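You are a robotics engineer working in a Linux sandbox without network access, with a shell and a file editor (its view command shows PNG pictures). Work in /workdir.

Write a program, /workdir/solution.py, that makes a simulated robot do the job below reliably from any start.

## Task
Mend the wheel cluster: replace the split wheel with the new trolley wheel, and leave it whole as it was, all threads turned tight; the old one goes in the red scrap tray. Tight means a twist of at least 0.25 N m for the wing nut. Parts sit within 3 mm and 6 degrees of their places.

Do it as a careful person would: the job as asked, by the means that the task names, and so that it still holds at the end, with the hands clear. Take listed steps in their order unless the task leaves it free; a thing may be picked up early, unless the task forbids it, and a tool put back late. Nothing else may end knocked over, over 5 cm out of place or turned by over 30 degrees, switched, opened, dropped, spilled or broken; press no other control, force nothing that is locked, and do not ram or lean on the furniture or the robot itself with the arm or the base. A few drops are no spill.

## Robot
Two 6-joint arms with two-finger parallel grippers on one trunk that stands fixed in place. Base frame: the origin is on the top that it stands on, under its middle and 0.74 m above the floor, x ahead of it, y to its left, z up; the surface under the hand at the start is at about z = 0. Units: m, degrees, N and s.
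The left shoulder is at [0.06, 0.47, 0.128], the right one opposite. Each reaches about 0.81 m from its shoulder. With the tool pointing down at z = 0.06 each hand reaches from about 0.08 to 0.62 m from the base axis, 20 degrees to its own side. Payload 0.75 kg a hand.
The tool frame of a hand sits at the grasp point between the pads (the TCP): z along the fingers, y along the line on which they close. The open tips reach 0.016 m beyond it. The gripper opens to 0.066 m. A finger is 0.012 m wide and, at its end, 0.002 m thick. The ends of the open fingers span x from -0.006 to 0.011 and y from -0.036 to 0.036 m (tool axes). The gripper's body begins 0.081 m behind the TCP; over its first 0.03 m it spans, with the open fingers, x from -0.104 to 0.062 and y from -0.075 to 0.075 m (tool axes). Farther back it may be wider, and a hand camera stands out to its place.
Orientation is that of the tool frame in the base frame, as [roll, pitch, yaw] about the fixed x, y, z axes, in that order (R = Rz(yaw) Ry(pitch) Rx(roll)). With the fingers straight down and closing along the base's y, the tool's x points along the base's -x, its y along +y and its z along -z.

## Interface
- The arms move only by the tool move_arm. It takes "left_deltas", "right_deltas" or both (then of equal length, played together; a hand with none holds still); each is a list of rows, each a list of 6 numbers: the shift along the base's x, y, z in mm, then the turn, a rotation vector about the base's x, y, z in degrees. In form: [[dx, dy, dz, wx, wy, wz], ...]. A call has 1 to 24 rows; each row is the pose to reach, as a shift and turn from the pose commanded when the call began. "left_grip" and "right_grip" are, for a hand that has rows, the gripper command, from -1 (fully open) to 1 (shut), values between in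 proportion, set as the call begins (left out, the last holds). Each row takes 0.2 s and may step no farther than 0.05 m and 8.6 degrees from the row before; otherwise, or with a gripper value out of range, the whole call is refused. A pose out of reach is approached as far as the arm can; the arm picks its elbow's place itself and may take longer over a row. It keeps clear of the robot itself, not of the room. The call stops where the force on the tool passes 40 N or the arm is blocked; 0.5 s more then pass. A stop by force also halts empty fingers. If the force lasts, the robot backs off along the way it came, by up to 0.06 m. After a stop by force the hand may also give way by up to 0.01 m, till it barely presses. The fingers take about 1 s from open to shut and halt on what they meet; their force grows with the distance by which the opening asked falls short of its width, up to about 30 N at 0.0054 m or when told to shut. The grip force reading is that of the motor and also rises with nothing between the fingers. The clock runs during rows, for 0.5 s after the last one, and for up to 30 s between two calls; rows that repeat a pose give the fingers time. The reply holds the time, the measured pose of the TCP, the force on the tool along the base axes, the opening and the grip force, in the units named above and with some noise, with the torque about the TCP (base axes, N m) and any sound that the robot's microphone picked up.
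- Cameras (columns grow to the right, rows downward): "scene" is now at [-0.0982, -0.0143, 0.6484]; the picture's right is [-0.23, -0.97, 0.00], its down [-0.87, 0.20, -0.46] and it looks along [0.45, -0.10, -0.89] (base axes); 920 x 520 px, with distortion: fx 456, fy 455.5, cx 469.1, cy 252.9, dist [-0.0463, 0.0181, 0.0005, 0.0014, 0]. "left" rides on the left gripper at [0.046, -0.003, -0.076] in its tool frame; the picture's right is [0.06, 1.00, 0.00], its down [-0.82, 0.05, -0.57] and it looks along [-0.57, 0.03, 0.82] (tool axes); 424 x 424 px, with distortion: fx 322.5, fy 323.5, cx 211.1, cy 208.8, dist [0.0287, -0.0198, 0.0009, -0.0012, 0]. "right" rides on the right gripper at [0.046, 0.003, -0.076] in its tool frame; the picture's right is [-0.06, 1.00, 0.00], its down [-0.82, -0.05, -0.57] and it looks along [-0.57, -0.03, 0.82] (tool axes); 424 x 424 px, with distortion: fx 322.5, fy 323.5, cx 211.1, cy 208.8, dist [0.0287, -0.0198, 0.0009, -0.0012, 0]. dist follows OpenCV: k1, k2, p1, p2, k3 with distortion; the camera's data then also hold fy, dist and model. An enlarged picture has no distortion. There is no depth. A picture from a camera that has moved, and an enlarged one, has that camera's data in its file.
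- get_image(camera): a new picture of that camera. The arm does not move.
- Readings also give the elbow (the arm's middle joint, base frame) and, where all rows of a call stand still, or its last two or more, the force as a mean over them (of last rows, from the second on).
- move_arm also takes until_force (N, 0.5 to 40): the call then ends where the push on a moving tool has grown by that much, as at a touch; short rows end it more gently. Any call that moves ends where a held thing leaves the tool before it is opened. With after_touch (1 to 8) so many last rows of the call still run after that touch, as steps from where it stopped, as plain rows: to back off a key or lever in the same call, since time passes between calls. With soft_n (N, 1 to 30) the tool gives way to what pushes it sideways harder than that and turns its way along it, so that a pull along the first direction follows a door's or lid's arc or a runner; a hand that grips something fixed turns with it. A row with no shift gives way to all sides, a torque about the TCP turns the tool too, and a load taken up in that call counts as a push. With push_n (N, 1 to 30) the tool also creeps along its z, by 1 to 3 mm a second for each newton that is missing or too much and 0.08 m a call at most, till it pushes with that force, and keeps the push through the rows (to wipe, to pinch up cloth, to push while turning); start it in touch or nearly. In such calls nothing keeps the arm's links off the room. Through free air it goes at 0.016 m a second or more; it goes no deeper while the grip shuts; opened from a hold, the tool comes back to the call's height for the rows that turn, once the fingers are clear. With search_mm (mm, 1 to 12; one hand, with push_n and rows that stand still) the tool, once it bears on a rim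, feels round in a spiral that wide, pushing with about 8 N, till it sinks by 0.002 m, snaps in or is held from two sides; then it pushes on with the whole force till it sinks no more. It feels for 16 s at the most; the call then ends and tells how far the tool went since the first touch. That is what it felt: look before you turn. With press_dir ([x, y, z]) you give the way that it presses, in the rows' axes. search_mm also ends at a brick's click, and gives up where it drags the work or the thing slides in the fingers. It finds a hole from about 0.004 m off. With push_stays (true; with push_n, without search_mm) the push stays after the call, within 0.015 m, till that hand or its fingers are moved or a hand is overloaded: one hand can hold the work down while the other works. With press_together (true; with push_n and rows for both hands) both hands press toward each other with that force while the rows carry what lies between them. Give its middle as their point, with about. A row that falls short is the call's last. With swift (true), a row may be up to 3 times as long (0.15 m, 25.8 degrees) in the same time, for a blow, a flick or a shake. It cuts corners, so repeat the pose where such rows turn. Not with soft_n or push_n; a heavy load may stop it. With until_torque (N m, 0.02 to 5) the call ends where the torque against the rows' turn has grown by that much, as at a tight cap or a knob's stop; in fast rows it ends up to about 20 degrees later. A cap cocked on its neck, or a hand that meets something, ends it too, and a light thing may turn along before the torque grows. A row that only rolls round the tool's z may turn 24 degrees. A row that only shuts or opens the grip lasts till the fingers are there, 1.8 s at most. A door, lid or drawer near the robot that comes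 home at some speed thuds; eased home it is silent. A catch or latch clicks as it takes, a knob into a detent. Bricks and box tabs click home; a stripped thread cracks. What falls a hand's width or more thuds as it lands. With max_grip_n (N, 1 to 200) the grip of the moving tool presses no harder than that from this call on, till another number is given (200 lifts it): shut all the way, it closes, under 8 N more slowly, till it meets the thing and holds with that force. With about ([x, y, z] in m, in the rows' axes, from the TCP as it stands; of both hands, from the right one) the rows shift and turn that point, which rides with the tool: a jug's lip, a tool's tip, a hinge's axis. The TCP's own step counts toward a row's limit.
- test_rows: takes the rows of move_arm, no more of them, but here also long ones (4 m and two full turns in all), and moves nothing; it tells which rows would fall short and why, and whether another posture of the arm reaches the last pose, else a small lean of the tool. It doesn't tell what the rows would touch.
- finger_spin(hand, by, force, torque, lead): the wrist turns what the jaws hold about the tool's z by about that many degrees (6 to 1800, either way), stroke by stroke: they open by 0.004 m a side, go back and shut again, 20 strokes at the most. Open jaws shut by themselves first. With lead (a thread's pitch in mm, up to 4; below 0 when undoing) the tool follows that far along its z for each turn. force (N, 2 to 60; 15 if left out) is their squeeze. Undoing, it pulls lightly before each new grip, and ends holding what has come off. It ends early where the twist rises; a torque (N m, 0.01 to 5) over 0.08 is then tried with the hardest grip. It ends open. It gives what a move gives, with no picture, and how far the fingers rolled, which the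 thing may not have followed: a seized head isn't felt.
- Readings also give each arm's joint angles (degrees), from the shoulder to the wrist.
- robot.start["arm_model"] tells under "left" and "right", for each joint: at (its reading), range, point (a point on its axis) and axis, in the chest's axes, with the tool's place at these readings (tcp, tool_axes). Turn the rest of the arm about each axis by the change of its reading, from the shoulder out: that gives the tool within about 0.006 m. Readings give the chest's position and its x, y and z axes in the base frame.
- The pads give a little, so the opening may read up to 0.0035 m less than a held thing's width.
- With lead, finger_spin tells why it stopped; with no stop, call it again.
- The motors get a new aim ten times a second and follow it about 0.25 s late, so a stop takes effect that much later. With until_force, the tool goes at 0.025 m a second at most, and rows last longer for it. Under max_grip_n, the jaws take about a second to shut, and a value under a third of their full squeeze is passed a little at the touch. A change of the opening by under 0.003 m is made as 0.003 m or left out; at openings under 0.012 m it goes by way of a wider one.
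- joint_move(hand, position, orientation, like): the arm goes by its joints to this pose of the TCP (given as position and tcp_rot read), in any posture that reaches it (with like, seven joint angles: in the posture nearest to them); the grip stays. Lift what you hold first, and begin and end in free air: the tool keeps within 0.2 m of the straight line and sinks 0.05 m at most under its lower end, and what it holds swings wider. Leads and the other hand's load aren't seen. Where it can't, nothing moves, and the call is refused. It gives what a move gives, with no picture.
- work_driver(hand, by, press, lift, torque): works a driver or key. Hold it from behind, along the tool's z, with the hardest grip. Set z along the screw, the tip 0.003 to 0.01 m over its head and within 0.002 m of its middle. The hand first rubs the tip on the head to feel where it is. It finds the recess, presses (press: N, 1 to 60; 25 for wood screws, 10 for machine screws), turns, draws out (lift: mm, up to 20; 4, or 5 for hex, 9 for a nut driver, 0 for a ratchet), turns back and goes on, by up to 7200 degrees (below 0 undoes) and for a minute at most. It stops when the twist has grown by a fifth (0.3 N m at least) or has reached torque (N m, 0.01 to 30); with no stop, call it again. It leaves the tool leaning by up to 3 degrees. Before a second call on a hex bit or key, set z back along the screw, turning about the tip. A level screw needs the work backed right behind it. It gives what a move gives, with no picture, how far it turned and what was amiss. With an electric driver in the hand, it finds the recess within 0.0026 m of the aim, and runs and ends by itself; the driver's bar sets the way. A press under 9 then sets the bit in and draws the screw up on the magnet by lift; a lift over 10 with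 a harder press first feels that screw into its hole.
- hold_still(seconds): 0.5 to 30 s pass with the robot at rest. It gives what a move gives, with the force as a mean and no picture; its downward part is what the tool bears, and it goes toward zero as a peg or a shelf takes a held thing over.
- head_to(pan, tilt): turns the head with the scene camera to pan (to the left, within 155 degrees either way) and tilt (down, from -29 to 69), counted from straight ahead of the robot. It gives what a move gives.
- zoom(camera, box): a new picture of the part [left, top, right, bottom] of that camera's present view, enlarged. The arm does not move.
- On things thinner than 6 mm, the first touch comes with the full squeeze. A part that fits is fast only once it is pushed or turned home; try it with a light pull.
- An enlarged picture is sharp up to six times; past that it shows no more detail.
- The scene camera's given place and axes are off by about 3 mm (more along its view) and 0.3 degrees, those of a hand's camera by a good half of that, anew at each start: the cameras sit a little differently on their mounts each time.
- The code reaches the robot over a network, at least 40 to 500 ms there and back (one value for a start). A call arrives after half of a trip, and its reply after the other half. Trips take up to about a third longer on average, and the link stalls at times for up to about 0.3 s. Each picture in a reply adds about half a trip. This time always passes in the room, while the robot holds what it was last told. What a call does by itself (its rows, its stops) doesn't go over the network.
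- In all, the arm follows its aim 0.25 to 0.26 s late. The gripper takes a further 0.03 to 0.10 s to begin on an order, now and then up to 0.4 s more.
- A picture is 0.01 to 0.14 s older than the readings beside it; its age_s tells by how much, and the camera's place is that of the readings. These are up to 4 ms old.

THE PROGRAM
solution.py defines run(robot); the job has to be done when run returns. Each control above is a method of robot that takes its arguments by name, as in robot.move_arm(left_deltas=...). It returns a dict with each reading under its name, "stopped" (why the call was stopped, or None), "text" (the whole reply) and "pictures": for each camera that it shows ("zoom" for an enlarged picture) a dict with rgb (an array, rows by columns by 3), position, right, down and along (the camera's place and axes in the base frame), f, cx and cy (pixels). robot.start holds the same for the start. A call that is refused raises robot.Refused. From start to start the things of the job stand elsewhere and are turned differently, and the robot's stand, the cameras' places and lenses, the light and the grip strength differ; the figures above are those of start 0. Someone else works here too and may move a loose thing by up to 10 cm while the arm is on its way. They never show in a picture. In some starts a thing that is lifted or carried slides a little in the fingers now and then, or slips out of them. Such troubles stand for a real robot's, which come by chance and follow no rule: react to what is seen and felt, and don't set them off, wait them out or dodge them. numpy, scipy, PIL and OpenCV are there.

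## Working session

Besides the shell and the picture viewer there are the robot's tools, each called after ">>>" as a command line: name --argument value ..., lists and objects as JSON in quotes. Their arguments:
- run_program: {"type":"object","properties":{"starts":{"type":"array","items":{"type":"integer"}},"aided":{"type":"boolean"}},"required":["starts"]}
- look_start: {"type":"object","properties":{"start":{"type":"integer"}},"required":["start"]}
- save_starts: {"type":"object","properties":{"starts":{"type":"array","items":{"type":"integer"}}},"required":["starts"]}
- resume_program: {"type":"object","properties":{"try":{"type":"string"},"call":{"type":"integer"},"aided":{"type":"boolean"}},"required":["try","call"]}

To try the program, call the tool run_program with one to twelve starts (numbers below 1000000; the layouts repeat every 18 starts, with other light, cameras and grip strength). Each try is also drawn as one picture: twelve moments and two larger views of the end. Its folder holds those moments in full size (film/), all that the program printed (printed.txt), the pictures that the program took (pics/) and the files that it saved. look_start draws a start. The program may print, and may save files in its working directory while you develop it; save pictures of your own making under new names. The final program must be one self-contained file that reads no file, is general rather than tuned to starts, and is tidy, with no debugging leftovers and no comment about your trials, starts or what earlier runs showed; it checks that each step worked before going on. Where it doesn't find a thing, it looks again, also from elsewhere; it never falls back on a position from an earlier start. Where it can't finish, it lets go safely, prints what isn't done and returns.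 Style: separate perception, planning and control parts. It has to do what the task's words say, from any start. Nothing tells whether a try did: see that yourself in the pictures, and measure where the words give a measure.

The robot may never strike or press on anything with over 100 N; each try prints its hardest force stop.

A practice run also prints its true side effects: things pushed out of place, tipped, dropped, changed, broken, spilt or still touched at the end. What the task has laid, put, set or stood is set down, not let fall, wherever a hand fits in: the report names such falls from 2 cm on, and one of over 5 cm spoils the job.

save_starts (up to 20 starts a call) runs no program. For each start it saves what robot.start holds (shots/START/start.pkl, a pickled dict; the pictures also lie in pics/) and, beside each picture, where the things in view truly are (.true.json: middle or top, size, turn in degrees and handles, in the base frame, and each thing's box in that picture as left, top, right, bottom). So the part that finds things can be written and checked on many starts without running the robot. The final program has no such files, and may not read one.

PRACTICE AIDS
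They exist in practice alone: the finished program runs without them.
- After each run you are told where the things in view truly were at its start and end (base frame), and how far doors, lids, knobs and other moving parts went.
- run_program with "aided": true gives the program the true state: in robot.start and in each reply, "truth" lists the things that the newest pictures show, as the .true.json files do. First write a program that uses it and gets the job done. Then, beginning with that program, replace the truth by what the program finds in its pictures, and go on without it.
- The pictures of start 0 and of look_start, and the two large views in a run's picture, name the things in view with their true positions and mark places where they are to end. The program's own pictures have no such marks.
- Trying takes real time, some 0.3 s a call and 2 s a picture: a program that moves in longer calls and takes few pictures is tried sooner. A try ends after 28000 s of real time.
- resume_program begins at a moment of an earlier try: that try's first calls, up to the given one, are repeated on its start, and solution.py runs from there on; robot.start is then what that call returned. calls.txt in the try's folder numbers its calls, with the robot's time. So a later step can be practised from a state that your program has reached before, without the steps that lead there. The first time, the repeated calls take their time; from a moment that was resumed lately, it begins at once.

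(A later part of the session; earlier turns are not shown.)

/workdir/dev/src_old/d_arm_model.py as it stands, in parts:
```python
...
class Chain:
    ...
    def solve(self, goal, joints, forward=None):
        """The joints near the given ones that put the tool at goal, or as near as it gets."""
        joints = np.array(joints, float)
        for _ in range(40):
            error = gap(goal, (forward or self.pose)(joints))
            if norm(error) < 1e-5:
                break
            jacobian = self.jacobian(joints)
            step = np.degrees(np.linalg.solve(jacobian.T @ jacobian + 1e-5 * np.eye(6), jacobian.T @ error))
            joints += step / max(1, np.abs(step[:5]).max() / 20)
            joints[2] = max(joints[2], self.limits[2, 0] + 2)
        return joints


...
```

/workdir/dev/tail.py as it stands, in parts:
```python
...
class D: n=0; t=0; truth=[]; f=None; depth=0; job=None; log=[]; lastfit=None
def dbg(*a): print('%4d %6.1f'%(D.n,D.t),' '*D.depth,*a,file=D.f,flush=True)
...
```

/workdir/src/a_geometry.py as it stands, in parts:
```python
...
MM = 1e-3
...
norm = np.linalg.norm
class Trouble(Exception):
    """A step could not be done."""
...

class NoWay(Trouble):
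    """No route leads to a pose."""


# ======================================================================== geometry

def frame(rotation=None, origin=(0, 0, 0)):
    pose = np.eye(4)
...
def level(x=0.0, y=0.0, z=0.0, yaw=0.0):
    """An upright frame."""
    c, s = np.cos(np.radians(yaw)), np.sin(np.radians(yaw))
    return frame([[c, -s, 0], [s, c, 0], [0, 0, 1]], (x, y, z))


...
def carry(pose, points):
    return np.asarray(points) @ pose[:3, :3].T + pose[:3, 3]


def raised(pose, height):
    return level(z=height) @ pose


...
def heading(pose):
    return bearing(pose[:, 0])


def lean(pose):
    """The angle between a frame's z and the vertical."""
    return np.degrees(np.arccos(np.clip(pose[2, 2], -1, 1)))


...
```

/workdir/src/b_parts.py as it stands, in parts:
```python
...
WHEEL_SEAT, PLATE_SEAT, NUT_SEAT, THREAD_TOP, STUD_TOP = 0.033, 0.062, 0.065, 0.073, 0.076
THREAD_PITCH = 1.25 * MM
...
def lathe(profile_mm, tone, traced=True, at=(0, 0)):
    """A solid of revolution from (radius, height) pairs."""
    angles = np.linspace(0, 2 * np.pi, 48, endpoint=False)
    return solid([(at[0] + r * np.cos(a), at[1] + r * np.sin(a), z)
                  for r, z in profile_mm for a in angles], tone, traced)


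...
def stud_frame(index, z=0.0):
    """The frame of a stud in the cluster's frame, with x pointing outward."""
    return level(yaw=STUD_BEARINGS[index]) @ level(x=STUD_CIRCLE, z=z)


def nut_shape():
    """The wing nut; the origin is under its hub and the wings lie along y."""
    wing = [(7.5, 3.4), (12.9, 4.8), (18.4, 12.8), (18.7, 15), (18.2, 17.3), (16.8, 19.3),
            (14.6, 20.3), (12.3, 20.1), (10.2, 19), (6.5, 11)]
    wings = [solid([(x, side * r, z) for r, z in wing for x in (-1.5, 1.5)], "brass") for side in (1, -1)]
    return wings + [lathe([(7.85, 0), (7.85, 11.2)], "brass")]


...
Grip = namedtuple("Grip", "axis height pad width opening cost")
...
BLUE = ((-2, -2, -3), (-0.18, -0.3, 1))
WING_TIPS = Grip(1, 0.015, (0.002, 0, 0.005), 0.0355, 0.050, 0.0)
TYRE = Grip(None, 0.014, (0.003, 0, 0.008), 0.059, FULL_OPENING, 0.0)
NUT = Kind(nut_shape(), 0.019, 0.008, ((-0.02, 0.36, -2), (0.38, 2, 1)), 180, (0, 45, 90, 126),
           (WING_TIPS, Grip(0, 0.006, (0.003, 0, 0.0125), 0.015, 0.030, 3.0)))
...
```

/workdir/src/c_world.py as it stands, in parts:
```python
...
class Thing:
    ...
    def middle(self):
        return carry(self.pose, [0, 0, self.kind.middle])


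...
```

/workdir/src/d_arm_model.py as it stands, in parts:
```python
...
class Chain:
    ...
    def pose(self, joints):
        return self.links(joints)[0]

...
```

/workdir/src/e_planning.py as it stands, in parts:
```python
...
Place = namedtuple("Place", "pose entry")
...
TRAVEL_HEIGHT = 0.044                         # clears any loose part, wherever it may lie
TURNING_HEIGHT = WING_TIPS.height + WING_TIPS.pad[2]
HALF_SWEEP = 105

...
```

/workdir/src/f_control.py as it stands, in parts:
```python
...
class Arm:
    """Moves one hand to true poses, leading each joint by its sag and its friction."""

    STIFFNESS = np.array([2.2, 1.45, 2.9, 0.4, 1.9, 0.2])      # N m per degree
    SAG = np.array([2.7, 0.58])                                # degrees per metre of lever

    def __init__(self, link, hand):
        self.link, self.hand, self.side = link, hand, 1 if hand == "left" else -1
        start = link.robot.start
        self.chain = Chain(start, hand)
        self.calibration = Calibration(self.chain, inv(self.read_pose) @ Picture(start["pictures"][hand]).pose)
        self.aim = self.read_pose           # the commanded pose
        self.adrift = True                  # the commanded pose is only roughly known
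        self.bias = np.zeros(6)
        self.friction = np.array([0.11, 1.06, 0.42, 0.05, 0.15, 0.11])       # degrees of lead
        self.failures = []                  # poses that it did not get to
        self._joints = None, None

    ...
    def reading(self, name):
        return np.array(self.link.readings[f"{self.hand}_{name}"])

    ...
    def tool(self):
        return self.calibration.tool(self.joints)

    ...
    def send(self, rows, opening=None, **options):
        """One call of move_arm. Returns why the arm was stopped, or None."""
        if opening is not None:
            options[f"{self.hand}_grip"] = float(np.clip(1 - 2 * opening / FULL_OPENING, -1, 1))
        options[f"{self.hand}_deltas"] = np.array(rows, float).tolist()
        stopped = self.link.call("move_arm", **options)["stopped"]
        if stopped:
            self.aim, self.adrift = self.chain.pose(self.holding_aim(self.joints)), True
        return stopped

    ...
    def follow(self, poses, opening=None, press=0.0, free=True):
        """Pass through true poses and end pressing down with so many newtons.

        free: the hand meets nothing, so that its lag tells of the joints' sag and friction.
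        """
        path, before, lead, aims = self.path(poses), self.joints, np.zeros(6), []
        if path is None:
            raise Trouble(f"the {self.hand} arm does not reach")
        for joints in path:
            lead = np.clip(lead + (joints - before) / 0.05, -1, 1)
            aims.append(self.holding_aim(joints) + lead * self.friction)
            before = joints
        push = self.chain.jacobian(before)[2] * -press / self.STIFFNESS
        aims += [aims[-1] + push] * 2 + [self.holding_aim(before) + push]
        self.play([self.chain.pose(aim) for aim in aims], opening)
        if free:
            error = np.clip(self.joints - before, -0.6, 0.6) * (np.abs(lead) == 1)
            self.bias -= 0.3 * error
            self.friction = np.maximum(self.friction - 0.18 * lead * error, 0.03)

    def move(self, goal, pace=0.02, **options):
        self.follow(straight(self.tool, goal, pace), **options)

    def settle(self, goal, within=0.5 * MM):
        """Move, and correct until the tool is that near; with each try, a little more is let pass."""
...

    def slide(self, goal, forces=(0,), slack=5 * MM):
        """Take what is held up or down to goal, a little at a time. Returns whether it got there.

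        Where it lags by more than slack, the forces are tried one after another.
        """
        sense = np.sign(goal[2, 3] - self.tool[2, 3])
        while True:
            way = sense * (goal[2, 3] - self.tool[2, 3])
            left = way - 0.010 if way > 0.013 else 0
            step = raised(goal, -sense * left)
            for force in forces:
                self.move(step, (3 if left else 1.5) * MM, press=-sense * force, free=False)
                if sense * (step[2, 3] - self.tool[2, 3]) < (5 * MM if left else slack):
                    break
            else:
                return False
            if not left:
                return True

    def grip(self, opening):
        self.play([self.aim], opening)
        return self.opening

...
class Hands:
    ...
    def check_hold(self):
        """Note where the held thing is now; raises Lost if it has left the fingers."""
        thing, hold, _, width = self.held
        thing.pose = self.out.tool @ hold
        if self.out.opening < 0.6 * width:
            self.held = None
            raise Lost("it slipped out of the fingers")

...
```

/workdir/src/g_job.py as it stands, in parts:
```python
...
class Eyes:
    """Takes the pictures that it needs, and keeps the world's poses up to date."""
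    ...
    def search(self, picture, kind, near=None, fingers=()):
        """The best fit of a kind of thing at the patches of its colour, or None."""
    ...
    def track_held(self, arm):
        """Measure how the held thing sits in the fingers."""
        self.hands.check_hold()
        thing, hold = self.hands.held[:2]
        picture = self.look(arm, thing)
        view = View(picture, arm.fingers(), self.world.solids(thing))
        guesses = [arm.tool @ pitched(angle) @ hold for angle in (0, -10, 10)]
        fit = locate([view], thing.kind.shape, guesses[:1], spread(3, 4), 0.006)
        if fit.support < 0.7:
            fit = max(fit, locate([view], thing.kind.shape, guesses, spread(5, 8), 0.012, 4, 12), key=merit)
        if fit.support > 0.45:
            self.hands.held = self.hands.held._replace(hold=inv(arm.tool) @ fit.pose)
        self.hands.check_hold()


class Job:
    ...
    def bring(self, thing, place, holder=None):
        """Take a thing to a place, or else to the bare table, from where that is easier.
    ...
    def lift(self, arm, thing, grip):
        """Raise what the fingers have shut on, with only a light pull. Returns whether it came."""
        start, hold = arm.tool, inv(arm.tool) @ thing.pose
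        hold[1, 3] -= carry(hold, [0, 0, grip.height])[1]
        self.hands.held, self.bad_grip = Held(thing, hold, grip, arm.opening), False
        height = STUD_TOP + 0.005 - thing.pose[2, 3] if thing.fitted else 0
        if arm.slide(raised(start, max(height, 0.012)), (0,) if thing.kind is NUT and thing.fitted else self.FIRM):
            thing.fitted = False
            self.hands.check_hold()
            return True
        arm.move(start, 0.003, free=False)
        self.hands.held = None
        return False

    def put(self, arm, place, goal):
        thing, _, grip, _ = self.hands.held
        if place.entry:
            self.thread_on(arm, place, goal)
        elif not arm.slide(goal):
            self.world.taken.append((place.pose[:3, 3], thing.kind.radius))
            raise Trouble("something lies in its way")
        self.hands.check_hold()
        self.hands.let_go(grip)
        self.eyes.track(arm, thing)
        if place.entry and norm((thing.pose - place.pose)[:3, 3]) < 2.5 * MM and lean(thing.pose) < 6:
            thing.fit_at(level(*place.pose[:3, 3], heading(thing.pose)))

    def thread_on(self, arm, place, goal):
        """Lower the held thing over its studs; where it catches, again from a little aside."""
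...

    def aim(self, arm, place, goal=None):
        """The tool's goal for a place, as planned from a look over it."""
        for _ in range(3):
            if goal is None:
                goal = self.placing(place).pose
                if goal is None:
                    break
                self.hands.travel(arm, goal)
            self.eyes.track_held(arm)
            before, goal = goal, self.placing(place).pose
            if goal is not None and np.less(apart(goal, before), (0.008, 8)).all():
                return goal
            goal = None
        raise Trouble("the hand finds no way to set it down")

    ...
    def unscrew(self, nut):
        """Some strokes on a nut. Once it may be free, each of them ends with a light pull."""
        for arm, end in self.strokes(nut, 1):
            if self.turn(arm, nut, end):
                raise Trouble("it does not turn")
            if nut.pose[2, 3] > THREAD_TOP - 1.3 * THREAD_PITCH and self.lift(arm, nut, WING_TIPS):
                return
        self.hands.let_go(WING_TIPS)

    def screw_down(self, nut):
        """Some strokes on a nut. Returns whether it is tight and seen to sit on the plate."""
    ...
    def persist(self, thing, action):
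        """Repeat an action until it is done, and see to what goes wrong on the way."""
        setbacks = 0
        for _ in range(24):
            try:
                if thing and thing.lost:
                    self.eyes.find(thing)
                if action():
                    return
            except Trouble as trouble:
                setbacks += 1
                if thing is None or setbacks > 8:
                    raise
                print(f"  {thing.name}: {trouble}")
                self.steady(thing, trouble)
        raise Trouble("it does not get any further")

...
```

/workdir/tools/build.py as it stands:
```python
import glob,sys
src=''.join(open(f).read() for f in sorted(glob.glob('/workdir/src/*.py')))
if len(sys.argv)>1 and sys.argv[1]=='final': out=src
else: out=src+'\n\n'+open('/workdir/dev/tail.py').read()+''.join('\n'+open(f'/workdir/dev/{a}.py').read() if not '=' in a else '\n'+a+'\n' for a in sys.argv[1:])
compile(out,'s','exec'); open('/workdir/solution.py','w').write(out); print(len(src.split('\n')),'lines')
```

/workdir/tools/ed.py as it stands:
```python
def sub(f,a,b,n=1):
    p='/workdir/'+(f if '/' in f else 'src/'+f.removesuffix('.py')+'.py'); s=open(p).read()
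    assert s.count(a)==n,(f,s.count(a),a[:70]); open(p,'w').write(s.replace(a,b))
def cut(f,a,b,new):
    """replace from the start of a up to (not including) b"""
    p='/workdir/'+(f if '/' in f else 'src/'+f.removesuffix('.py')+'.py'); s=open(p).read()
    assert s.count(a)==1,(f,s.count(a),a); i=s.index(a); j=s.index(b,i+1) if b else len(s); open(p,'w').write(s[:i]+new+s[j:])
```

```bash
cd /workdir; cat > /tmp/e1.py <<'EOF'
exec(open('/workdir/tools/ed.py').read())
sub('a_geometry','''class NoWay(Trouble):
    """No route leads to a pose."""
''','''class NoWay(Trouble):
    """No route leads to a pose."""


class Stopped(Trouble):
    """The arm met too much force, or was blocked."""
''')
sub('f_control','''            if stopped:
                raise Trouble(stopped)
''','''            if stopped:
                raise Stopped(stopped)
''')
sub('f_control','''    SAG = np.array([2.7, 0.58])                                # degrees per metre of lever
''','''    FRICTION = np.array([0.11, 1.06, 0.42, 0.05, 0.15, 0.11])  # degrees of lead
    SAG = np.array([2.7, 0.58])                                # degrees per metre of lever
''')
sub('f_control','''        self.bias = np.zeros(6)
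        self.friction = np.array([0.11, 1.06, 0.42, 0.05, 0.15, 0.11])       # degrees of lead
''','''        self.bias, self.friction = np.zeros(6), self.FRICTION
''')
sub('f_control','''            self.bias -= 0.3 * error
            self.friction = np.maximum(self.friction - 0.18 * lead * error, 0.03)
''','''            self.bias -= 0.35 * error
            self.friction = np.clip(self.friction - 0.18 * lead * error, 0.6 * self.FRICTION, 1.4 * self.FRICTION)
''')
cut('f_control','    def slide(self','    def grip(self','''    def slide(self, goal, forces=(0,), slack=4 * MM):
        """Take what is held up or down to goal, a little at a time. Returns whether it got there.

        Where it lags by more than slack, the forces are tried one after another.
        """
        sense = np.sign(goal[2, 3] - self.tool[2, 3])
        while True:
            way = sense * (goal[2, 3] - self.tool[2, 3])
            left = way - 7 * MM if way > 9 * MM else 0
            step = raised(goal, -sense * left)
            for force in forces:
                with suppress(Stopped):
                    self.move(step, (3 if left else 1.5) * MM, press=-sense * force, free=False)
                if sense * (step[2, 3] - self.tool[2, 3]) < (4 * MM if left else slack):
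                    break
            else:
                return False
            if not left:
                return True

''')
cut('g_job','        height = STUD_TOP + 0.005 - thing.pose[2, 3] if thing.fitted else 0','            thing.fitted = False\n            self.hands.check_hold()','''        height = max(STUD_TOP + 0.005 - thing.pose[2, 3] if thing.fitted else 0, 0.012)
        threaded = thing.kind is NUT and thing.fitted
        if ((not threaded or arm.slide(raised(start, 5 * MM), slack=3 * MM))
                and arm.slide(raised(start, height), (0,) if threaded else self.FIRM)):
''')
sub('g_job','''            if nut.pose[2, 3] > THREAD_TOP - 1.3 * THREAD_PITCH and self.lift(arm, nut, WING_TIPS):
                return
''','''            if nut.pose[2, 3] > THREAD_TOP - 1.3 * THREAD_PITCH and self.lift(arm, nut, WING_TIPS):
                return
            if arm.adrift:
                break
''')
sub('g_job','''        if place.entry:
            self.thread_on(arm, place, goal)
''','''        if place.entry and thing.kind is NUT:
            self.set_on_stud(arm, place, goal)
        elif place.entry:
            self.thread_on(arm, place, goal)
''')
sub('g_job','''    def aim(self, arm, place, goal=None):
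''','''    def set_on_stud(self, arm, place, goal):
        """Lower the held nut, and ease it over the stud's end till it is seen to sit on the thread."""
        arm.settle(raised(goal, 7 * MM), MM)
        goal = raised(self.aim(arm, place, goal), -2 * MM)
        arm.settle(raised(goal, 8 * MM))
        for _ in range(6):
            arm.slide(goal)
            self.eyes.track_held(arm)
            seated, perched = (self.eyes.sighted(arm, z) - place.pose[:3, 3] for z in (THREAD_TOP, STUD_TOP - MM))
            if norm(seated) < 0.7 * MM:
                return
            goal = level(*((arm.tool - goal)[:2, 3] - perched[:2])) @ goal
        arm.slide(raised(goal, 0.012))
        self.bad_grip = True
        raise Trouble("it does not go on")

    def aim(self, arm, place, goal=None):
''')
sub('g_job','''        self.hands.check_hold()


class Job:''','''        self.hands.check_hold()

    def sighted(self, arm, height):
        """Where the held thing is along the camera's line of sight, if it is at that height."""
        camera = (arm.tool @ arm.calibration.mount)[:3, 3]
        ray = self.hands.held.thing.pose[:3, 3] - camera
        return camera + ray * (height - camera[2]) / ray[2]


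class Job:''')
sub('g_job','        for _ in range(24):\n','        for _ in range(40):\n')
EOF
python3 /tmp/e1.py
cat > dev/lander.py <<'EOF'
# ---- repeated landings of a nut
NLAND=16; OFF=2.5
_rng=np.random.default_rng(1); _aim=Job.aim; _sighted=Eyes.sighted
def aim(self,arm,place,goal=None):
    g=_aim(self,arm,place,goal)
    if goal is not None and place.entry:
        a=_rng.uniform(0,6.283); r=_rng.uniform(0,OFF)*MM; dbg('OFFSET %.1f'%(r/MM)); g=level(r*np.cos(a),r*np.sin(a))@g
    return g
def sighted(self,arm,z):
    p=_sighted(self,arm,z)
    if z==THREAD_TOP:
        st=min((self.world.cluster@stud_frame(i,z) for i in range(3)),key=lambda s:norm(s[:3,3]-p))[:3,3]
        t=min((t for t in D.truth if t['name']=='wing nut'),key=lambda t:norm(carry(D.fix,t['centre'])-p))
        R=level(yaw=heading(arm.tool))[:3,:3].T
        dbg('SEEN',R@(p-st)*1000,'z %.1f'%(self.hands.held.thing.pose[2,3]*1000),'true',R@(carry(D.fix,t['centre'])-st-[0,0,.01])*1000,t['tilt'],'tool z %.1f'%(arm.tool[2,3]*1000),arm.reading('contact_force'))
    return p
def fasten(self,index):
    DR_n[index]+=1
    self.bring(self.nuts[index],Place(self.world.cluster@stud_frame(index,THREAD_TOP),STUD_TOP))
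    t=min((t for t in D.truth if t['name']=='wing nut'),key=lambda t:norm(carry(D.fix,t['centre'])-self.nuts[index].pose[:3,3])); dbg('RESULT',t['centre'],t['tilt'],self.nuts[index].fitted)
    return DR_n[index]>=NLAND//3
DR_n=[0,0,0]; Job.aim=aim; Eyes.sighted=sighted; Job.fasten=fasten
EOF
grep -n "== tighten wing nut 1" runs/021_start210/dbg.txt runs/021_start213/dbg.txt runs/021_start217/dbg.txt| awk -F: '!s[$1]++'; ls runs | tail -22 | tr '\n' ' '
```

```text
runs/021_start210/dbg.txt:352: 379  827.8  == tighten wing nut 1
runs/021_start213/dbg.txt:337: 372  794.1  == tighten wing nut 1
020_start6 020_start8 021_start198 021_start200 021_start201 021_start203 021_start205 021_start207 021_start209 021_start210 021_start211 021_start212 021_start213 021_start215 022_start216 022_start217 022_start218 022_start219 022_start220 022_start221 022_start222 022_start223 grep: runs/021_start217/dbg.txt: No such file or directory
```

```bash
cd /workdir; sed -i 's/self.bias -= 0.35 \* error/self.bias -= 0.4 * error/; s/0.6 \* self.FRICTION, 1.4 \* self.FRICTION/0.7 * self.FRICTION, 1.35 * self.FRICTION/' src/f_control.py; python3 tools/build.py lander "RESUME=('021_start210',379)" "NLAND=21"
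```

```text
1880 lines
```

>>> resume_program --try "021_start210" --call 379 --aided true

```text
start 210: the program ran to its end; ended at 1189 s after 163 calls; force stops 0; side effects: none; picture: runs/023_start210/film.png
truly, at the start (base frame, m): trolley wheel middle [0.27, 0.013, 0.047], turned -90.0 degrees; trolley wheel middle [0.27, 0.117, 0.047], turned -90.0 degrees; trolley wheel middle [0.29, -0.137, 0.014], turned 135.0 degrees; star plate middle [0.225, 0.065, 0.073], turned -90.0 degrees; wing nut middle [0.27, 0.013, 0.075], turned -90.0 degrees; wing nut middle [0.27, 0.117, 0.075], turned -90.0 degrees; wing nut middle [0.18, 0.065, 0.075], turned -90.0 degrees; split wheel middle [0.18, 0.065, 0.047], turned -90.0 degrees; red scrap tray top [0.222, -0.267, 0.004], turned -91.0 degrees; wheel cluster leaflet middle [0.526, 0.094, 0.133], turned -101.0 degrees; scrap tray middle [0.222, -0.267, 0.015], turned -91.0 degrees
truly, at the end (base frame, m): trolley wheel middle [0.27, 0.013, 0.047], turned -90.0 degrees; trolley wheel middle [0.27, 0.117, 0.047], turned -90.0 degrees; trolley wheel middle [0.18, 0.065, 0.047], turned 150.0 degrees; star plate middle [0.225, 0.064, 0.073], turned -90.0 degrees; wing nut middle [0.097, 0.214, 0.01], turned -74.0 degrees; wing nut middle [0.366, 0.201, 0.01], turned -45.0 degrees; wing nut middle [0.413, 0.277, 0.008], turned -178.0 degrees; split wheel middle [0.221, -0.267, 0.018], turned -120.0 degrees; red scrap tray top [0.222, -0.267, 0.004], turned -91.0 degrees; scrap tray middle [0.222, -0.267, 0.015], turned -91.0 degrees
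0 done; wing nut 1: it is not where it was | wing nut 1: it is not where it was | wing nut 1: the fingers shut to 0 mm | wing nut 1: it is not where it was | wing nut 1: the hand finds no way to grip it | wing nut 1: the hand finds no way to grip it | wing nut 1: the hand finds no way to grip it | wing nut 1: the hand finds no way to grip it | Stopped: the hand finds no way to grip it. Not done: tighten wing nut
```

```bash
cd /workdir; grep -v "cluster\|locate" runs/023_start210/dbg.txt | cut -c1-200 | head -70
```

```text
 379    0.0  == tighten wing nut 1
 379    0.0  pick left wing nut 1
 380  833.6   travel left (101.7 139.9 19.3 h-179.8 l0.0) 0.1 -> (99.9 138.2 61.9 h179.9 l0.3)
 381  833.6   track left wing nut 1 -> (100.2 140.3 -0.9 h-0.1 l0.0)truth-est [-0.3  0.5  0.9] yaw -90.0 tilt 0
 383  838.1   settle (102.2 140.3 44.1 h179.9 l0.0) 0.0 -> [0.1 0.6 0.5]
 387  844.8   settle (102.2 140.3 19.1 h179.9 l0.0) -> [-0.1  0.2  1. ]
 388  845.9   shut  -> 34.4
 390  849.9   slide (102.8 139.8 30.1 h179.8 l0.2)  -> True [-0.8  0.9 -0.8] F [ 0.6 -3.7  0. ]
 391  849.9  track_held left -> hold (2.1 0.1 19.2 h180.0 l0.6) (101.5 138.9 11.6 h-0.4 l0.8)truth-est [0.4 0.8 1.4] yaw -90.0 tilt 0
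 392  854.3  travel left (184.8 64.0 92.3 h-165.4 l0.6) -> (184.0 64.5 110.8 h-165.4 l0.6)
 393  854.3  track_held left -> hold (2.4 0.1 19.0 h179.8 l1.2) (182.2 64.6 91.6 h14.8 l1.1)truth-est [-0.5 -1.   0.4] yaw -75.0 tilt 1
 393  854.3  put left (182.9 63.7 73.0 h179.9 l0.0) (184.8 64.0 92.0 h-165.4 l1.2)
 394  856.7   settle (184.8 64.0 99.0 h-165.4 l1.2) 0.0 -> [ 0.7 -0.3  0.7]
 395  856.7   track_held left -> hold (2.3 0.2 19.1 h179.9 l1.1) (182.6 64.2 78.7 h14.7 l0.6)truth-est [-0.7 -0.4  1.3] yaw -75.0 tilt 2
 395  856.7   OFFSET 2.4
 397  860.3   settle (182.4 63.8 98.1 h-165.4 l1.1) -> [ 0.1 -0.3 -0.5]
 398  862.8   slide (182.4 63.8 90.1 h-165.4 l1.1) -> True [-0.   0.3 -2.6] F [-0.4  0.7  2.2]
 399  862.8   track_held left -> hold (2.4 0.2 18.8 h-179.9 l1.0) (180.2 63.0 73.7 h14.7 l0.2)truth-est [-0.3 -0.4  1.3] yaw -75.0 tilt 2
 399  862.8   SEEN [ 2.3 -0.1  0. ] z 73.7 true [3.2 0.2 2. ] 2 tool z 92.6 [-0.4  0.7  2.2]
 400  865.2   slide (185.5 64.2 90.1 h-165.4 l1.1) -> True [ 2.8  1.3 -2.5] F [-0.3 -6.   5.4]
 401  865.2   track_held left -> hold (2.4 0.2 18.8 h-180.0 l1.0) (180.9 62.4 73.7 h14.6 l0.3)truth-est [-0.1 -0.8  1.3] yaw -75.0 tilt 1
 401  865.2   SEEN [1.8 0.7 0. ] z 73.7 true [2.4 1.4 2. ] 1 tool z 92.6 [-0.3 -6.   5.4]
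 402  867.5   slide (185.6 64.3 90.1 h-165.4 l1.1) -> True [ 1.6  1.5 -2.6] F [-1.8  0.6 -0.1]
 403  867.5   track_held left -> hold (2.4 0.2 18.7 h180.0 l0.9) (181.6 62.4 73.9 h14.6 l0.5)truth-est [ 0.2 -0.8  1.1] yaw -75.0 tilt 1
 403  867.5   SEEN [1.  0.9 0. ] z 73.9 true [1.5 1.7 2. ] 1 tool z 92.6 [-1.8  0.6 -0.1]
 404  869.9   slide (185.6 64.3 90.1 h-165.4 l1.1) -> True [0.1 0.  0.3] F [-0.9  0.3 -3. ]
 405  869.9   track_held left -> hold (2.7 0.2 18.7 h-179.9 l2.2) (182.9 64.0 71.4 h14.7 l1.5)truth-est [-0.3 -0.5  1.6] yaw -75.0 tilt 0
 405  869.9   SEEN [ 0.7 -0.3  0. ] z 71.4 true [-0.  0.  0.] 0 tool z 90.1 [-0.9  0.3 -3. ]
 406  872.0   slide (187.1 64.7 90.1 h-165.4 l1.1) -> True [ 1.4  0.4 -0.1] F [-1.2  1.  -1.8]
 407  872.0   track_held left -> hold (2.8 0.2 18.7 h-179.9 l2.3) (183.3 63.9 71.5 h14.6 l1.4)truth-est [-0.7 -0.3  1.5] yaw -75.0 tilt 0
 407  872.0   SEEN [ 0.3 -0.   0. ] z 71.5 true [-0.  0.  0.] 0 tool z 90.3 [-1.2  1.  -1.8]
 409  875.9   travel left (186.2 64.7 90.6 h-165.3 l0.9) 0.1 -> (186.9 64.8 123.0 h-165.1 l1.0)
 410  875.9   track left wing nut 1 -> (182.8 63.9 72.3 h14.8 l0.0)truth-est [ 0.  -0.3  0.7] yaw -75.0 tilt 0
 410  875.9  RESULT [0.18, 0.065, 0.083] 0 True
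 410  875.9  == tighten wing nut 1
 410  875.9  pick left wing nut 1
 411  879.5   travel left (184.8 64.2 93.0 h-165.2 l0.0) 0.1 -> (186.0 64.6 124.0 h-165.0 l0.2)
 412  879.5   track left wing nut 1 -> (182.7 63.8 73.0 h14.8 l0.0)truth-est [ 0.2 -0.2  0. ] yaw -75.0 tilt 0
 413  881.9   settle (184.6 64.3 118.0 h-165.2 l0.0) 0.0 -> [-0.7  0.  -0.9]
 416  887.1   settle (184.6 64.3 93.0 h-165.2 l0.0) -> [-0.   0.4  0.1]
 417  888.4   shut  -> 36.0
 418  890.5   slide (184.7 63.9 98.1 h-165.1 l0.2) -> True [-0.2  0.5 -1.3] F [ 1.2 -3.3  0.7]
 419  892.8   slide (184.7 63.9 105.1 h-165.1 l0.2)  -> True [-0.3 -0.4  0.1] F [-1.2  2.4 -3.2]
 420  892.8  track_held left -> hold (2.3 0.1 21.0 h-179.0 l1.2) (183.1 63.8 83.2 h13.9 l1.3)truth-est [-0.5 -0.1  0.8] yaw -76.0 tilt 0
 421  895.6  travel left (184.7 63.9 94.1 h-165.1 l1.2) -> (184.8 63.4 111.5 h-165.1 l1.1)
 422  895.6  track_held left -> hold (2.3 0.1 21.0 h-178.9 l1.3) (182.9 63.4 91.2 h13.8 l0.7)truth-est [-0.  -0.8  0.8] yaw -76.0 tilt 1
 422  895.6  put left (182.9 63.7 73.0 h179.9 l0.0) (184.7 63.8 94.1 h-165.1 l1.3)
 423  898.0   settle (184.7 63.8 101.1 h-165.1 l1.3) 0.0 -> [-0.4 -0.3  1. ]
 424  898.0   track_held left -> hold (2.3 0.1 21.1 h-178.8 l1.3) (183.7 63.9 78.2 h14.2 l0.5)truth-est [ 0.2 -0.2  0.8] yaw -76.0 tilt 2
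 424  898.0   OFFSET 2.4
 425  900.1   settle (186.2 65.7 100.1 h-164.6 l1.3) -> [-0.2 -0.2  0.4]
 426  902.5   slide (186.2 65.7 92.1 h-164.6 l1.3) -> True [ 0.  -0.1 -2.8] F [ 0.6 -2.2  1.3]
 427  902.5   track_held left -> hold (2.3 0.2 21.0 h-178.9 l1.7) (183.8 65.6 73.9 h14.2 l0.8)truth-est [-0.1  0.1  1.1] yaw -76.0 tilt 1
 427  902.5   SEEN [-1.9 -1.7 -0. ] z 73.9 true [-1.5 -1.7  2. ] 1 tool z 94.9 [ 0.6 -2.2  1.3]
 428  904.9   slide (185.4 64.1 92.1 h-164.6 l1.3) -> True [ 0.4  0.8 -0.9] F [ 1.3 -3.   1.1]
 429  904.9   track_held left -> hold (2.6 2.9 18.0 h-178.8 l9.0) (182.2 65.7 75.0 h14.1 l9.1)truth-est [-0.1 -0.6  1.2] yaw -76.0 tilt 9
 429  904.9   SEEN [-0.9 -2.2  0. ] z 75.0 true [-0.  0.  3.] 9 tool z 93.0 [ 1.3 -3.   1.1]
 430  907.0   slide (185.9 61.4 92.1 h-164.6 l1.3) -> True [ 1.3 -0.3 -1. ] F [ 0.8  0.1 -0.2]
 431  907.0   track_held left -> hold (2.7 2.9 18.0 h-179.2 l9.3) (181.5 64.0 75.1 h14.4 l9.4)truth-est [-0.3 -0.9  1. ] yaw -76.0 tilt 9
 431  907.0   SEEN [ 0.2 -0.9  0. ] z 75.1 true [1.5 1.7 3. ] 9 tool z 93.1 [ 0.8  0.1 -0.2]
 432  909.2   slide (185.9 61.3 92.1 h-164.6 l1.3) -> True [ 0.7 -0.1 -0.4] F [-0.5  0.4 -0.9]
 433  909.2   track_held left -> hold (2.7 2.9 18.0 h-179.2 l9.2) (182.3 63.6 74.4 h14.8 l9.4)truth-est [-0.2 -0.4  0.7] yaw -75.0 tilt 9
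 433  909.2   SEEN [-0.2 -0.2  0. ] z 74.4 true [0.5 1.9 2. ] 9 tool z 92.4 [-0.5  0.4 -0.9]
 435  913.2   travel left (185.5 61.4 92.6 h-164.4 l1.4) 0.1 -> (184.9 62.0 128.8 h-164.2 l1.4)
 436  913.2   !! track left wing nut 1 Lost it is not where it was
 436  913.2  find wing nut 1
 438  920.5   travel left (270.0 460.0 290.0 h180.0 l0.0) -> (271.8 460.2 288.4 h-179.9 l0.4)
 441  921.7   examine wing nut 1
 443  933.0    travel left (154.6 42.3 137.3 h-165.0 l0.0) -> (155.0 42.8 139.5 h-165.1 l0.2)
 445  937.7    travel left (186.0 96.7 137.3 h105.0 l0.0) -> (185.0 96.2 137.2 h105.0 l0.1)
```

```bash
cd /workdir; cat > /tmp/b.py <<'EOF'
import re,glob,numpy as np
np.set_printoptions(precision=1,suppress=True,linewidth=200)
for run in sorted(glob.glob('/workdir/runs/02[01]*')):
    H={'left':[],'right':[]};T=[];S=[];cur=''
    for l in open(run+'/dbg.txt'):
        if '==' in l: cur=l
        m=re.search(r'truth-est \[([^\]]*)\]',l)
        if not m or 'nut' not in cur: continue
        v=np.array(m.group(1).split(),float)
        p=re.findall(r'\(([-\d.]+) ([-\d.]+) ([-\d.]+) h',l)
        if not p: continue
        z=float(p[-1][2])
        if 'track_held' in l and z>70 and 'tighten' in cur: H['left' if 'left' in l else 'right'].append(v[2])
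        elif ' track ' in l and 70<z<74 and abs(z-73)>.05 and 'tighten' in cur and abs(z+v[2]-73)<.3: S.append(v[2])
        elif ' track ' in l and z<3: T.append(v[2])
    f=lambda a:'%2d %.1f±%.1f'%(len(a),np.mean(a),np.std(a)) if a else '    -     '
    print(run[-8:],'heldL',f(H['left']),'heldR',f(H['right']),'stud',f(S),'table',f(T))
EOF
python3 /tmp/b.py; ls runs/023_start210/ov | sed -n 1,30p | tr '\n' ' '
```

```text
0_start1 heldL  9 1.3±0.4 heldR     -      stud  3 1.2±0.4 table  6 0.4±0.5
_start10 heldL  6 0.4±0.4 heldR     -      stud  3 1.1±0.4 table  6 0.7±0.4
_start16 heldL  6 1.1±0.6 heldR     -      stud  3 1.1±0.4 table  6 0.8±1.1
0_start4 heldL  9 1.0±0.3 heldR     -      stud  3 1.0±0.5 table  6 1.2±1.1
0_start6 heldL  9 1.0±0.5 heldR     -      stud  3 1.1±0.3 table  6 0.7±0.4
0_start8 heldL  6 0.8±0.3 heldR     -      stud  3 1.0±0.3 table  6 1.6±0.7
start198 heldL  6 1.5±0.4 heldR     -      stud  4 1.7±0.7 table  6 0.7±0.8
start200 heldL 10 1.3±0.8 heldR     -      stud  3 1.0±0.4 table  6 0.6±0.4
start201 heldL  6 1.3±0.8 heldR     -      stud  3 1.5±0.4 table  8 0.6±0.8
start203 heldL  6 1.0±0.5 heldR     -      stud  3 1.1±0.7 table  6 1.2±0.9
start205 heldL  6 1.0±0.3 heldR     -      stud  3 1.2±0.4 table  6 0.6±0.2
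start207 heldL  9 1.4±1.0 heldR     -      stud  6 2.0±0.7 table  6 0.1±0.4
start209 heldL  4 0.8±0.3 heldR  2 0.6±0.0 stud  3 1.0±0.5 table  6 0.7±0.2
start210 heldL  6 1.1±0.3 heldR     -      stud  3 1.2±0.4 table  6 1.4±0.7
start211 heldL  6 1.5±0.7 heldR     -      stud  3 1.2±0.5 table  6 1.8±0.7
start212 heldL  6 1.3±0.3 heldR     -      stud  3 1.2±0.4 table  6 1.1±0.5
start213 heldL  2 1.1±0.1 heldR  7 0.7±0.7 stud  3 2.1±0.2 table  9 1.0±0.6
start215 heldL  4 0.5±0.2 heldR  5 0.4±0.3 stud  3 0.9±0.3 table  6 0.7±0.5
0381_loc1.jpg 0391_loc2.jpg 0393_clu.jpg 0393_loc3.jpg 0395_clu.jpg 0395_loc4.jpg 0399_clu.jpg 0399_loc5.jpg 0401_clu.jpg 0401_loc6.jpg 0403_clu.jpg 0403_loc7.jpg 0405_clu.jpg 0405_loc8.jpg 0407_clu.jpg 0407_loc9.jpg 0410_clu.jpg 0410_loc10.jpg 0412_clu.jpg 0412_loc11.jpg 0420_clu.jpg 0420_loc12.jpg 0422_clu.jpg 0422_loc13.jpg 0424_clu.jpg 0424_loc14.jpg 0427_clu.jpg 0427_loc15.jpg 0429_clu.jpg 0429_loc16.jpg 
```

```bash
cd /workdir; python3 -c "
import cv2,numpy as np
d='runs/023_start210/ov/'
ims=[cv2.imread(d+f) for f in ('0399_loc5.jpg','0407_loc9.jpg','0412_loc11.jpg','0429_loc16.jpg')]
ims=[cv2.resize(i[170:470,170:470],None,fx=2,fy=2,interpolation=cv2.INTER_CUBIC) for i in ims]
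cv2.imwrite('view/a.png',np.vstack([np.hstack(ims[:2]),np.hstack(ims[2:])]))"
```

```text
(no output)
```

View /workdir/view/a.png

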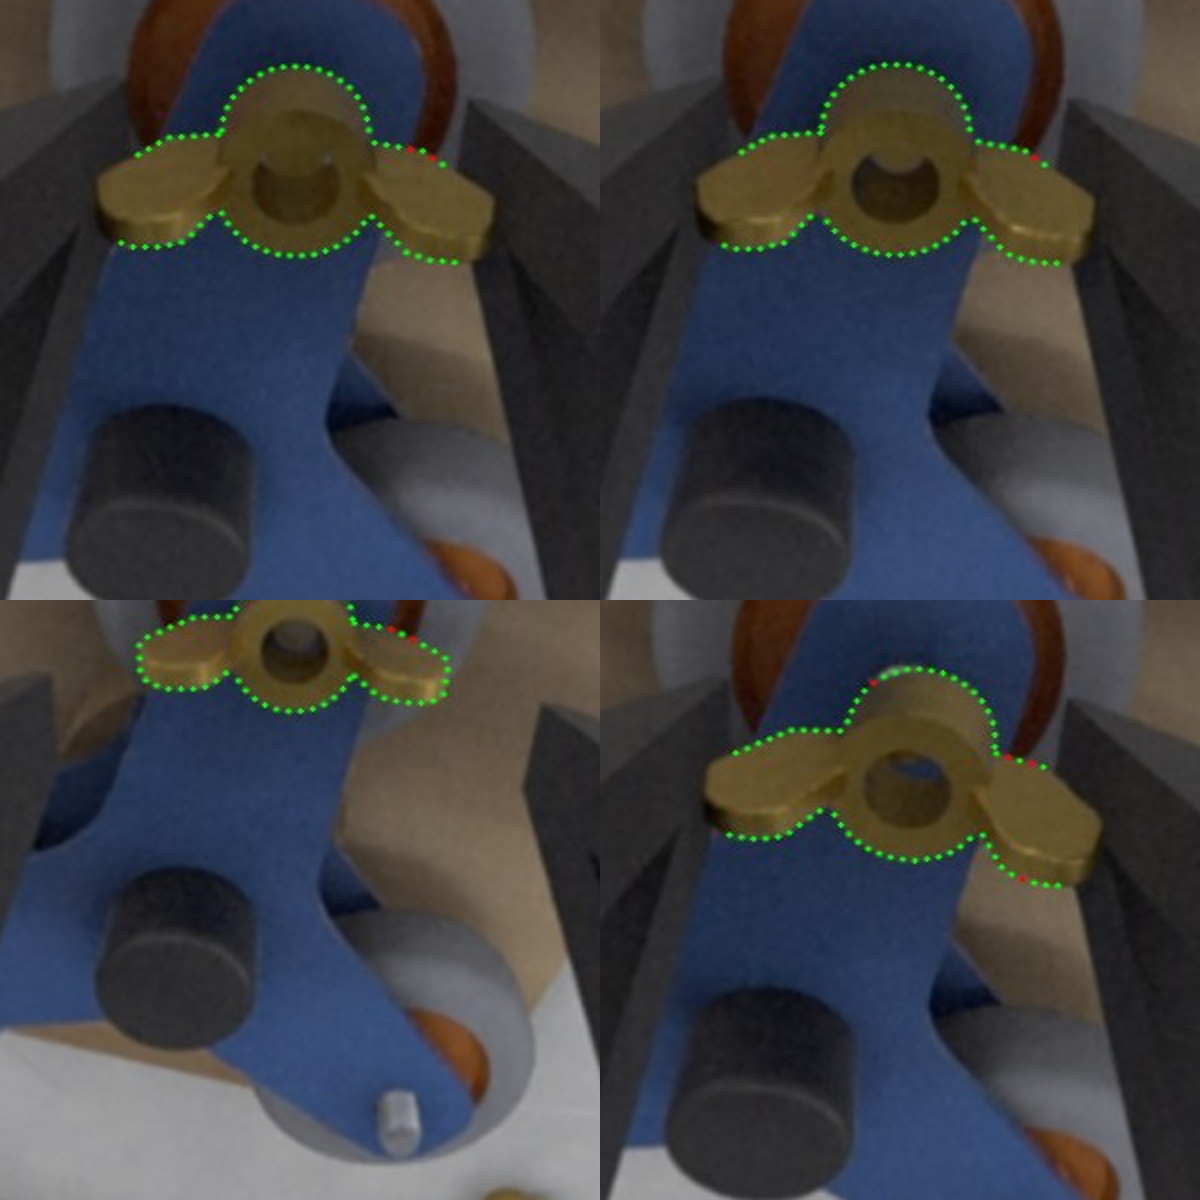

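```bash
cd /workdir; cat > /tmp/e1.py <<'EOF'
exec(open('/workdir/tools/ed.py').read())
cut('b_parts','    wing = [(7.5, 3.4)','    wings = [solid','''    wing = [(7.4, 3.4), (12.8, 4.8), (18.25, 12.7), (18.55, 14.9), (18.05, 17.2), (16.7, 19.2),
            (14.5, 20.15), (12.2, 19.95), (10.1, 18.9), (6.45, 10.9)]
''')
sub('b_parts','lathe([(7.85, 0), (7.85, 11.2)], "brass")','lathe([(7.79, 0), (7.79, 11.1)], "brass")')
sub('b_parts','WING_TIPS = Grip(1, 0.015, (0.002, 0, 0.005), 0.0355, 0.050, 0.0)','WING_TIPS = Grip(1, 0.015, (0.002, 0, 0.0037), 0.0355, 0.050, 0.0)')
sub('e_planning','TURNING_HEIGHT = WING_TIPS.height + WING_TIPS.pad[2]\n','TURNING_HEIGHT = 0.020                        # of the tool over a nut that it turns\n')
cut('g_job','    def sighted(self','\nclass Job:','')
cut('g_job','    def set_on_stud(self','    def aim(self','''    def set_on_stud(self, arm, place, goal):
        """Lower the held nut on its stud, until it is seen to sit level and in the middle."""
        nut, shift = self.hands.held.thing, np.zeros(2)
        for _ in range(8):
            arm.settle(raised(goal, 7 * MM), MM)
            goal = level(*shift) @ self.aim(arm, place, goal)
            arm.settle(raised(goal, 6 * MM), 0.35 * MM)
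            arm.slide(goal)
            self.eyes.track_held(arm)
            miss = (nut.pose - place.pose)[:2, 3]
            if norm(miss) < 0.8 * MM and lean(nut.pose) < 4:
                return
            shift = np.clip(shift - 0.4 * miss, -MM, MM)
            arm.slide(raised(goal, 7 * MM))
        self.bad_grip = True
        raise Trouble("it does not go on")

''')
EOF
python3 /tmp/e1.py; sed -n '/def track_held/,/^class Job/p' src/g_job.py | tail -6 | cat -A | cut -c1-80
cat > dev/lander.py <<'EOF'
# ---- repeated landings of a nut
NLAND=16; OFF=2.0
_rng=np.random.default_rng(1); _aim=Job.aim; _th=Eyes.track_held
def aim(self,arm,place,goal=None):
    g=_aim(self,arm,place,goal)
    if goal is not None and place.entry and DR_first[0] and OFF:
        DR_first[0]=0; a=_rng.uniform(0,6.283); r=_rng.uniform(0,OFF)*MM; dbg('OFFSET %.1f'%(r/MM)); g=level(r*np.cos(a),r*np.sin(a))@g
    return g
def track_held(self,arm):
    _th(self,arm); th=self.hands.held.thing; p=th.pose[:3,3]
    if .07<p[2]<.0775:
        st=min((self.world.cluster@stud_frame(i,THREAD_TOP) for i in range(3)),key=lambda s:norm(s[:3,3]-p))[:3,3]
        t=min((t for t in D.truth if t['name']=='wing nut'),key=lambda t:norm(carry(D.fix,t['centre'])-p))
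        R=level(yaw=heading(arm.tool))[:3,:3].T
        dbg('SEEN',R@(p-st)*1000,'lean %.1f'%lean(th.pose),'true',R@(carry(D.fix,t['centre'])-st-[0,0,.01])*1000,t['tilt'],'open %.1f'%(arm.opening*1000),arm.reading('contact_force'))
def fasten(self,index):
    DR_n[index]+=1; DR_first[0]=1
    self.bring(self.nuts[index],Place(self.world.cluster@stud_frame(index,THREAD_TOP),STUD_TOP))
    t=min((t for t in D.truth if t['name']=='wing nut'),key=lambda t:norm(carry(D.fix,t['centre'])-self.nuts[index].pose[:3,3])); dbg('RESULT',t['centre'],t['tilt'],self.nuts[index].fitted)
    return DR_n[index]>=NLAND//3
DR_n=[0,0,0]; DR_first=[1]; Job.aim=aim; Eyes.track_held=track_held; Job.fasten=fasten
EOF
python3 tools/build.py lander "RESUME=('021_start210',379)" "NLAND=21"
```

```text
        if fit.support > 0.45:$
            self.hands.held = self.hands.held._replace(hold=inv(arm.tool) @ fit.
        self.hands.check_hold()$
$
$
class Job:$
1875 lines
```

>>> resume_program --try "021_start210" --call 379 --aided true

```text
start 210: the program ran to its end; ended at 2249 s after 657 calls; force stops 0; side effects: stair nut is still touched; picture: runs/024_start210/film.png
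truly, at the start (base frame, m): trolley wheel middle [0.27, 0.013, 0.047], turned -90.0 degrees; trolley wheel middle [0.27, 0.117, 0.047], turned -90.0 degrees; trolley wheel middle [0.29, -0.137, 0.014], turned 135.0 degrees; star plate middle [0.225, 0.065, 0.073], turned -90.0 degrees; wing nut middle [0.27, 0.013, 0.075], turned -90.0 degrees; wing nut middle [0.27, 0.117, 0.075], turned -90.0 degrees; wing nut middle [0.18, 0.065, 0.075], turned -90.0 degrees; split wheel middle [0.18, 0.065, 0.047], turned -90.0 degrees; red scrap tray top [0.222, -0.267, 0.004], turned -91.0 degrees; wheel cluster leaflet middle [0.526, 0.094, 0.133], turned -101.0 degrees; scrap tray middle [0.222, -0.267, 0.015], turned -91.0 degrees
truly, at the end (base frame, m): trolley wheel middle [0.27, 0.013, 0.047], turned -90.0 degrees; trolley wheel middle [0.27, 0.117, 0.047], turned -90.0 degrees; trolley wheel middle [0.18, 0.064, 0.047], turned 150.0 degrees; star plate middle [0.225, 0.065, 0.073], turned -90.0 degrees; wing nut middle [0.097, 0.214, 0.01], turned -74.0 degrees; wing nut middle [0.267, 0.486, 0.285], turned -56.0 degrees; wing nut middle [0.18, 0.065, 0.083], turned -78.0 degrees; split wheel middle [0.221, -0.267, 0.018], turned -120.0 degrees; red scrap tray top [0.222, -0.267, 0.004], turned -91.0 degrees; scrap tray middle [0.222, -0.267, 0.015], turned -91.0 degrees
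1 done; wing nut 2: it slipped out of the fingers | wing nut 2: the wing nut 2 is not to be seen | wing nut 2: the wing nut 2 is not to be seen | wing nut 2: the wing nut 2 is not to be seen | wing nut 2: the wing nut 2 is not to be seen | wing nut 2: the wing nut 2 is not to be seen | wing nut 2: the wing nut 2 is not to be seen | wing nut 2: the wing nut 2 is not to be seen | Stopped: the wing nut 2 is not to be seen. Not done: tighten wing nut
```

```bash
cd /workdir; grep "SEEN\|RESULT\|OFFSET\|!!\|STOP" runs/024_start210/dbg.txt | cut -c13-150 | head -120
```

```text
  OFFSET 1.9
  SEEN [ 2.5 -0.4  1.5] lean 0.4 true [3.2 0.2 2. ] 1 open 34.4 [ 1.9 -3.1  3.5]
  SEEN [ 0.1 -0.4 -0.9] lean 1.4 true [-0.  0.  0.] 0 open 34.4 [-0.5  1.5 -2.7]
 RESULT [0.18, 0.065, 0.083] 0 True
  OFFSET 1.9
  SEEN [-1.5 -0.7  1.7] lean 0.7 true [-1.2 -0.7  2. ] 2 open 34.0 [ 1.7 -3.9  4.8]
  SEEN [0.1 0.  0.5] lean 0.4 true [-0.  0.  1.] 2 open 34.0 [-0.2 -0.3 -1. ]
 RESULT [0.18, 0.065, 0.083] 0 True
  OFFSET 0.8
  SEEN [ 0.2 -0.3 -0.9] lean 1.1 true [-0.  0.  0.] 0 open 34.8 [-0.3 -3.5 -1. ]
 RESULT [0.18, 0.065, 0.083] 0 True
  OFFSET 0.8
  SEEN [0.1 0.9 1.2] lean 0.2 true [0.3 1.  2. ] 1 open 34.4 [ 0.5 -3.9  1.9]
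  SEEN [-0.5  0.3  1.3] lean 0.2 true [-1.   0.3  2. ] 1 open 34.4 [ 1.1 -2.1  0.3]
 RESULT [0.18, 0.065, 0.083] 0 True
  OFFSET 0.1
  SEEN [ 0.2 -0.3 -0.9] lean 1.5 true [-0.  0.  0.] 0 open 34.8 [ 0.7 -0.9 -2. ]
 RESULT [0.18, 0.065, 0.083] 0 True
  OFFSET 1.1
  SEEN [ 0.1 -0.4 -1. ] lean 1.5 true [-0.  0.  0.] 0 open 34.4 [-0.6  0.6 -3. ]
 RESULT [0.18, 0.065, 0.083] 0 True
  OFFSET 1.6
  SEEN [ 1.1 -2.5  1.6] lean 0.2 true [ 1.4 -2.4  2. ] 1 open 34.4 [ 0.1 -0.1  1. ]
  SEEN [-0.4  0.3  1.2] lean 0.4 true [-0.7  1.2  2. ] 1 open 34.4 [ 1.6 -4.6 -0.8]
 RESULT [0.18, 0.065, 0.083] 0 True
  OFFSET 0.9
  SEEN [0.2 0.4 0.6] lean 0.1 true [0. 0. 1.] 1 open 34.4 [-1.   1.  -2.8]
 RESULT [0.27, 0.117, 0.083] 0 True
  OFFSET 0.8
  SEEN [ 0.2 -0.  -0.5] lean 0.8 true [0. 0. 0.] 0 open 34.8 [ 2.8 -3.3 -3.3]
 RESULT [0.27, 0.117, 0.083] 0 True
  OFFSET 0.5
  SEEN [ 0.2  0.  -0.6] lean 1.0 true [0. 0. 0.] 0 open 34.4 [ 2.7 -1.7 -0.5]
 RESULT [0.27, 0.117, 0.083] 0 True
  OFFSET 0.6
  STOP move_arm stopped in row 7 (left hand): the held thing left the tool; the commanded pose is now the measured one 
  !! track_held left Lost it slipped out of the fingers
  !! find wing nut 2 Trouble the wing nut 2 is not to be seen
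  !! find wing nut 2 Trouble the wing nut 2 is not to be seen
  !! find wing nut 2 Trouble the wing nut 2 is not to be seen
  !! find wing nut 2 Trouble the wing nut 2 is not to be seen
  !! find wing nut 2 Trouble the wing nut 2 is not to be seen
  !! find wing nut 2 Trouble the wing nut 2 is not to be seen
  !! find wing nut 2 Trouble the wing nut 2 is not to be seen
  !! find wing nut 2 Trouble the wing nut 2 is not to be seen
```

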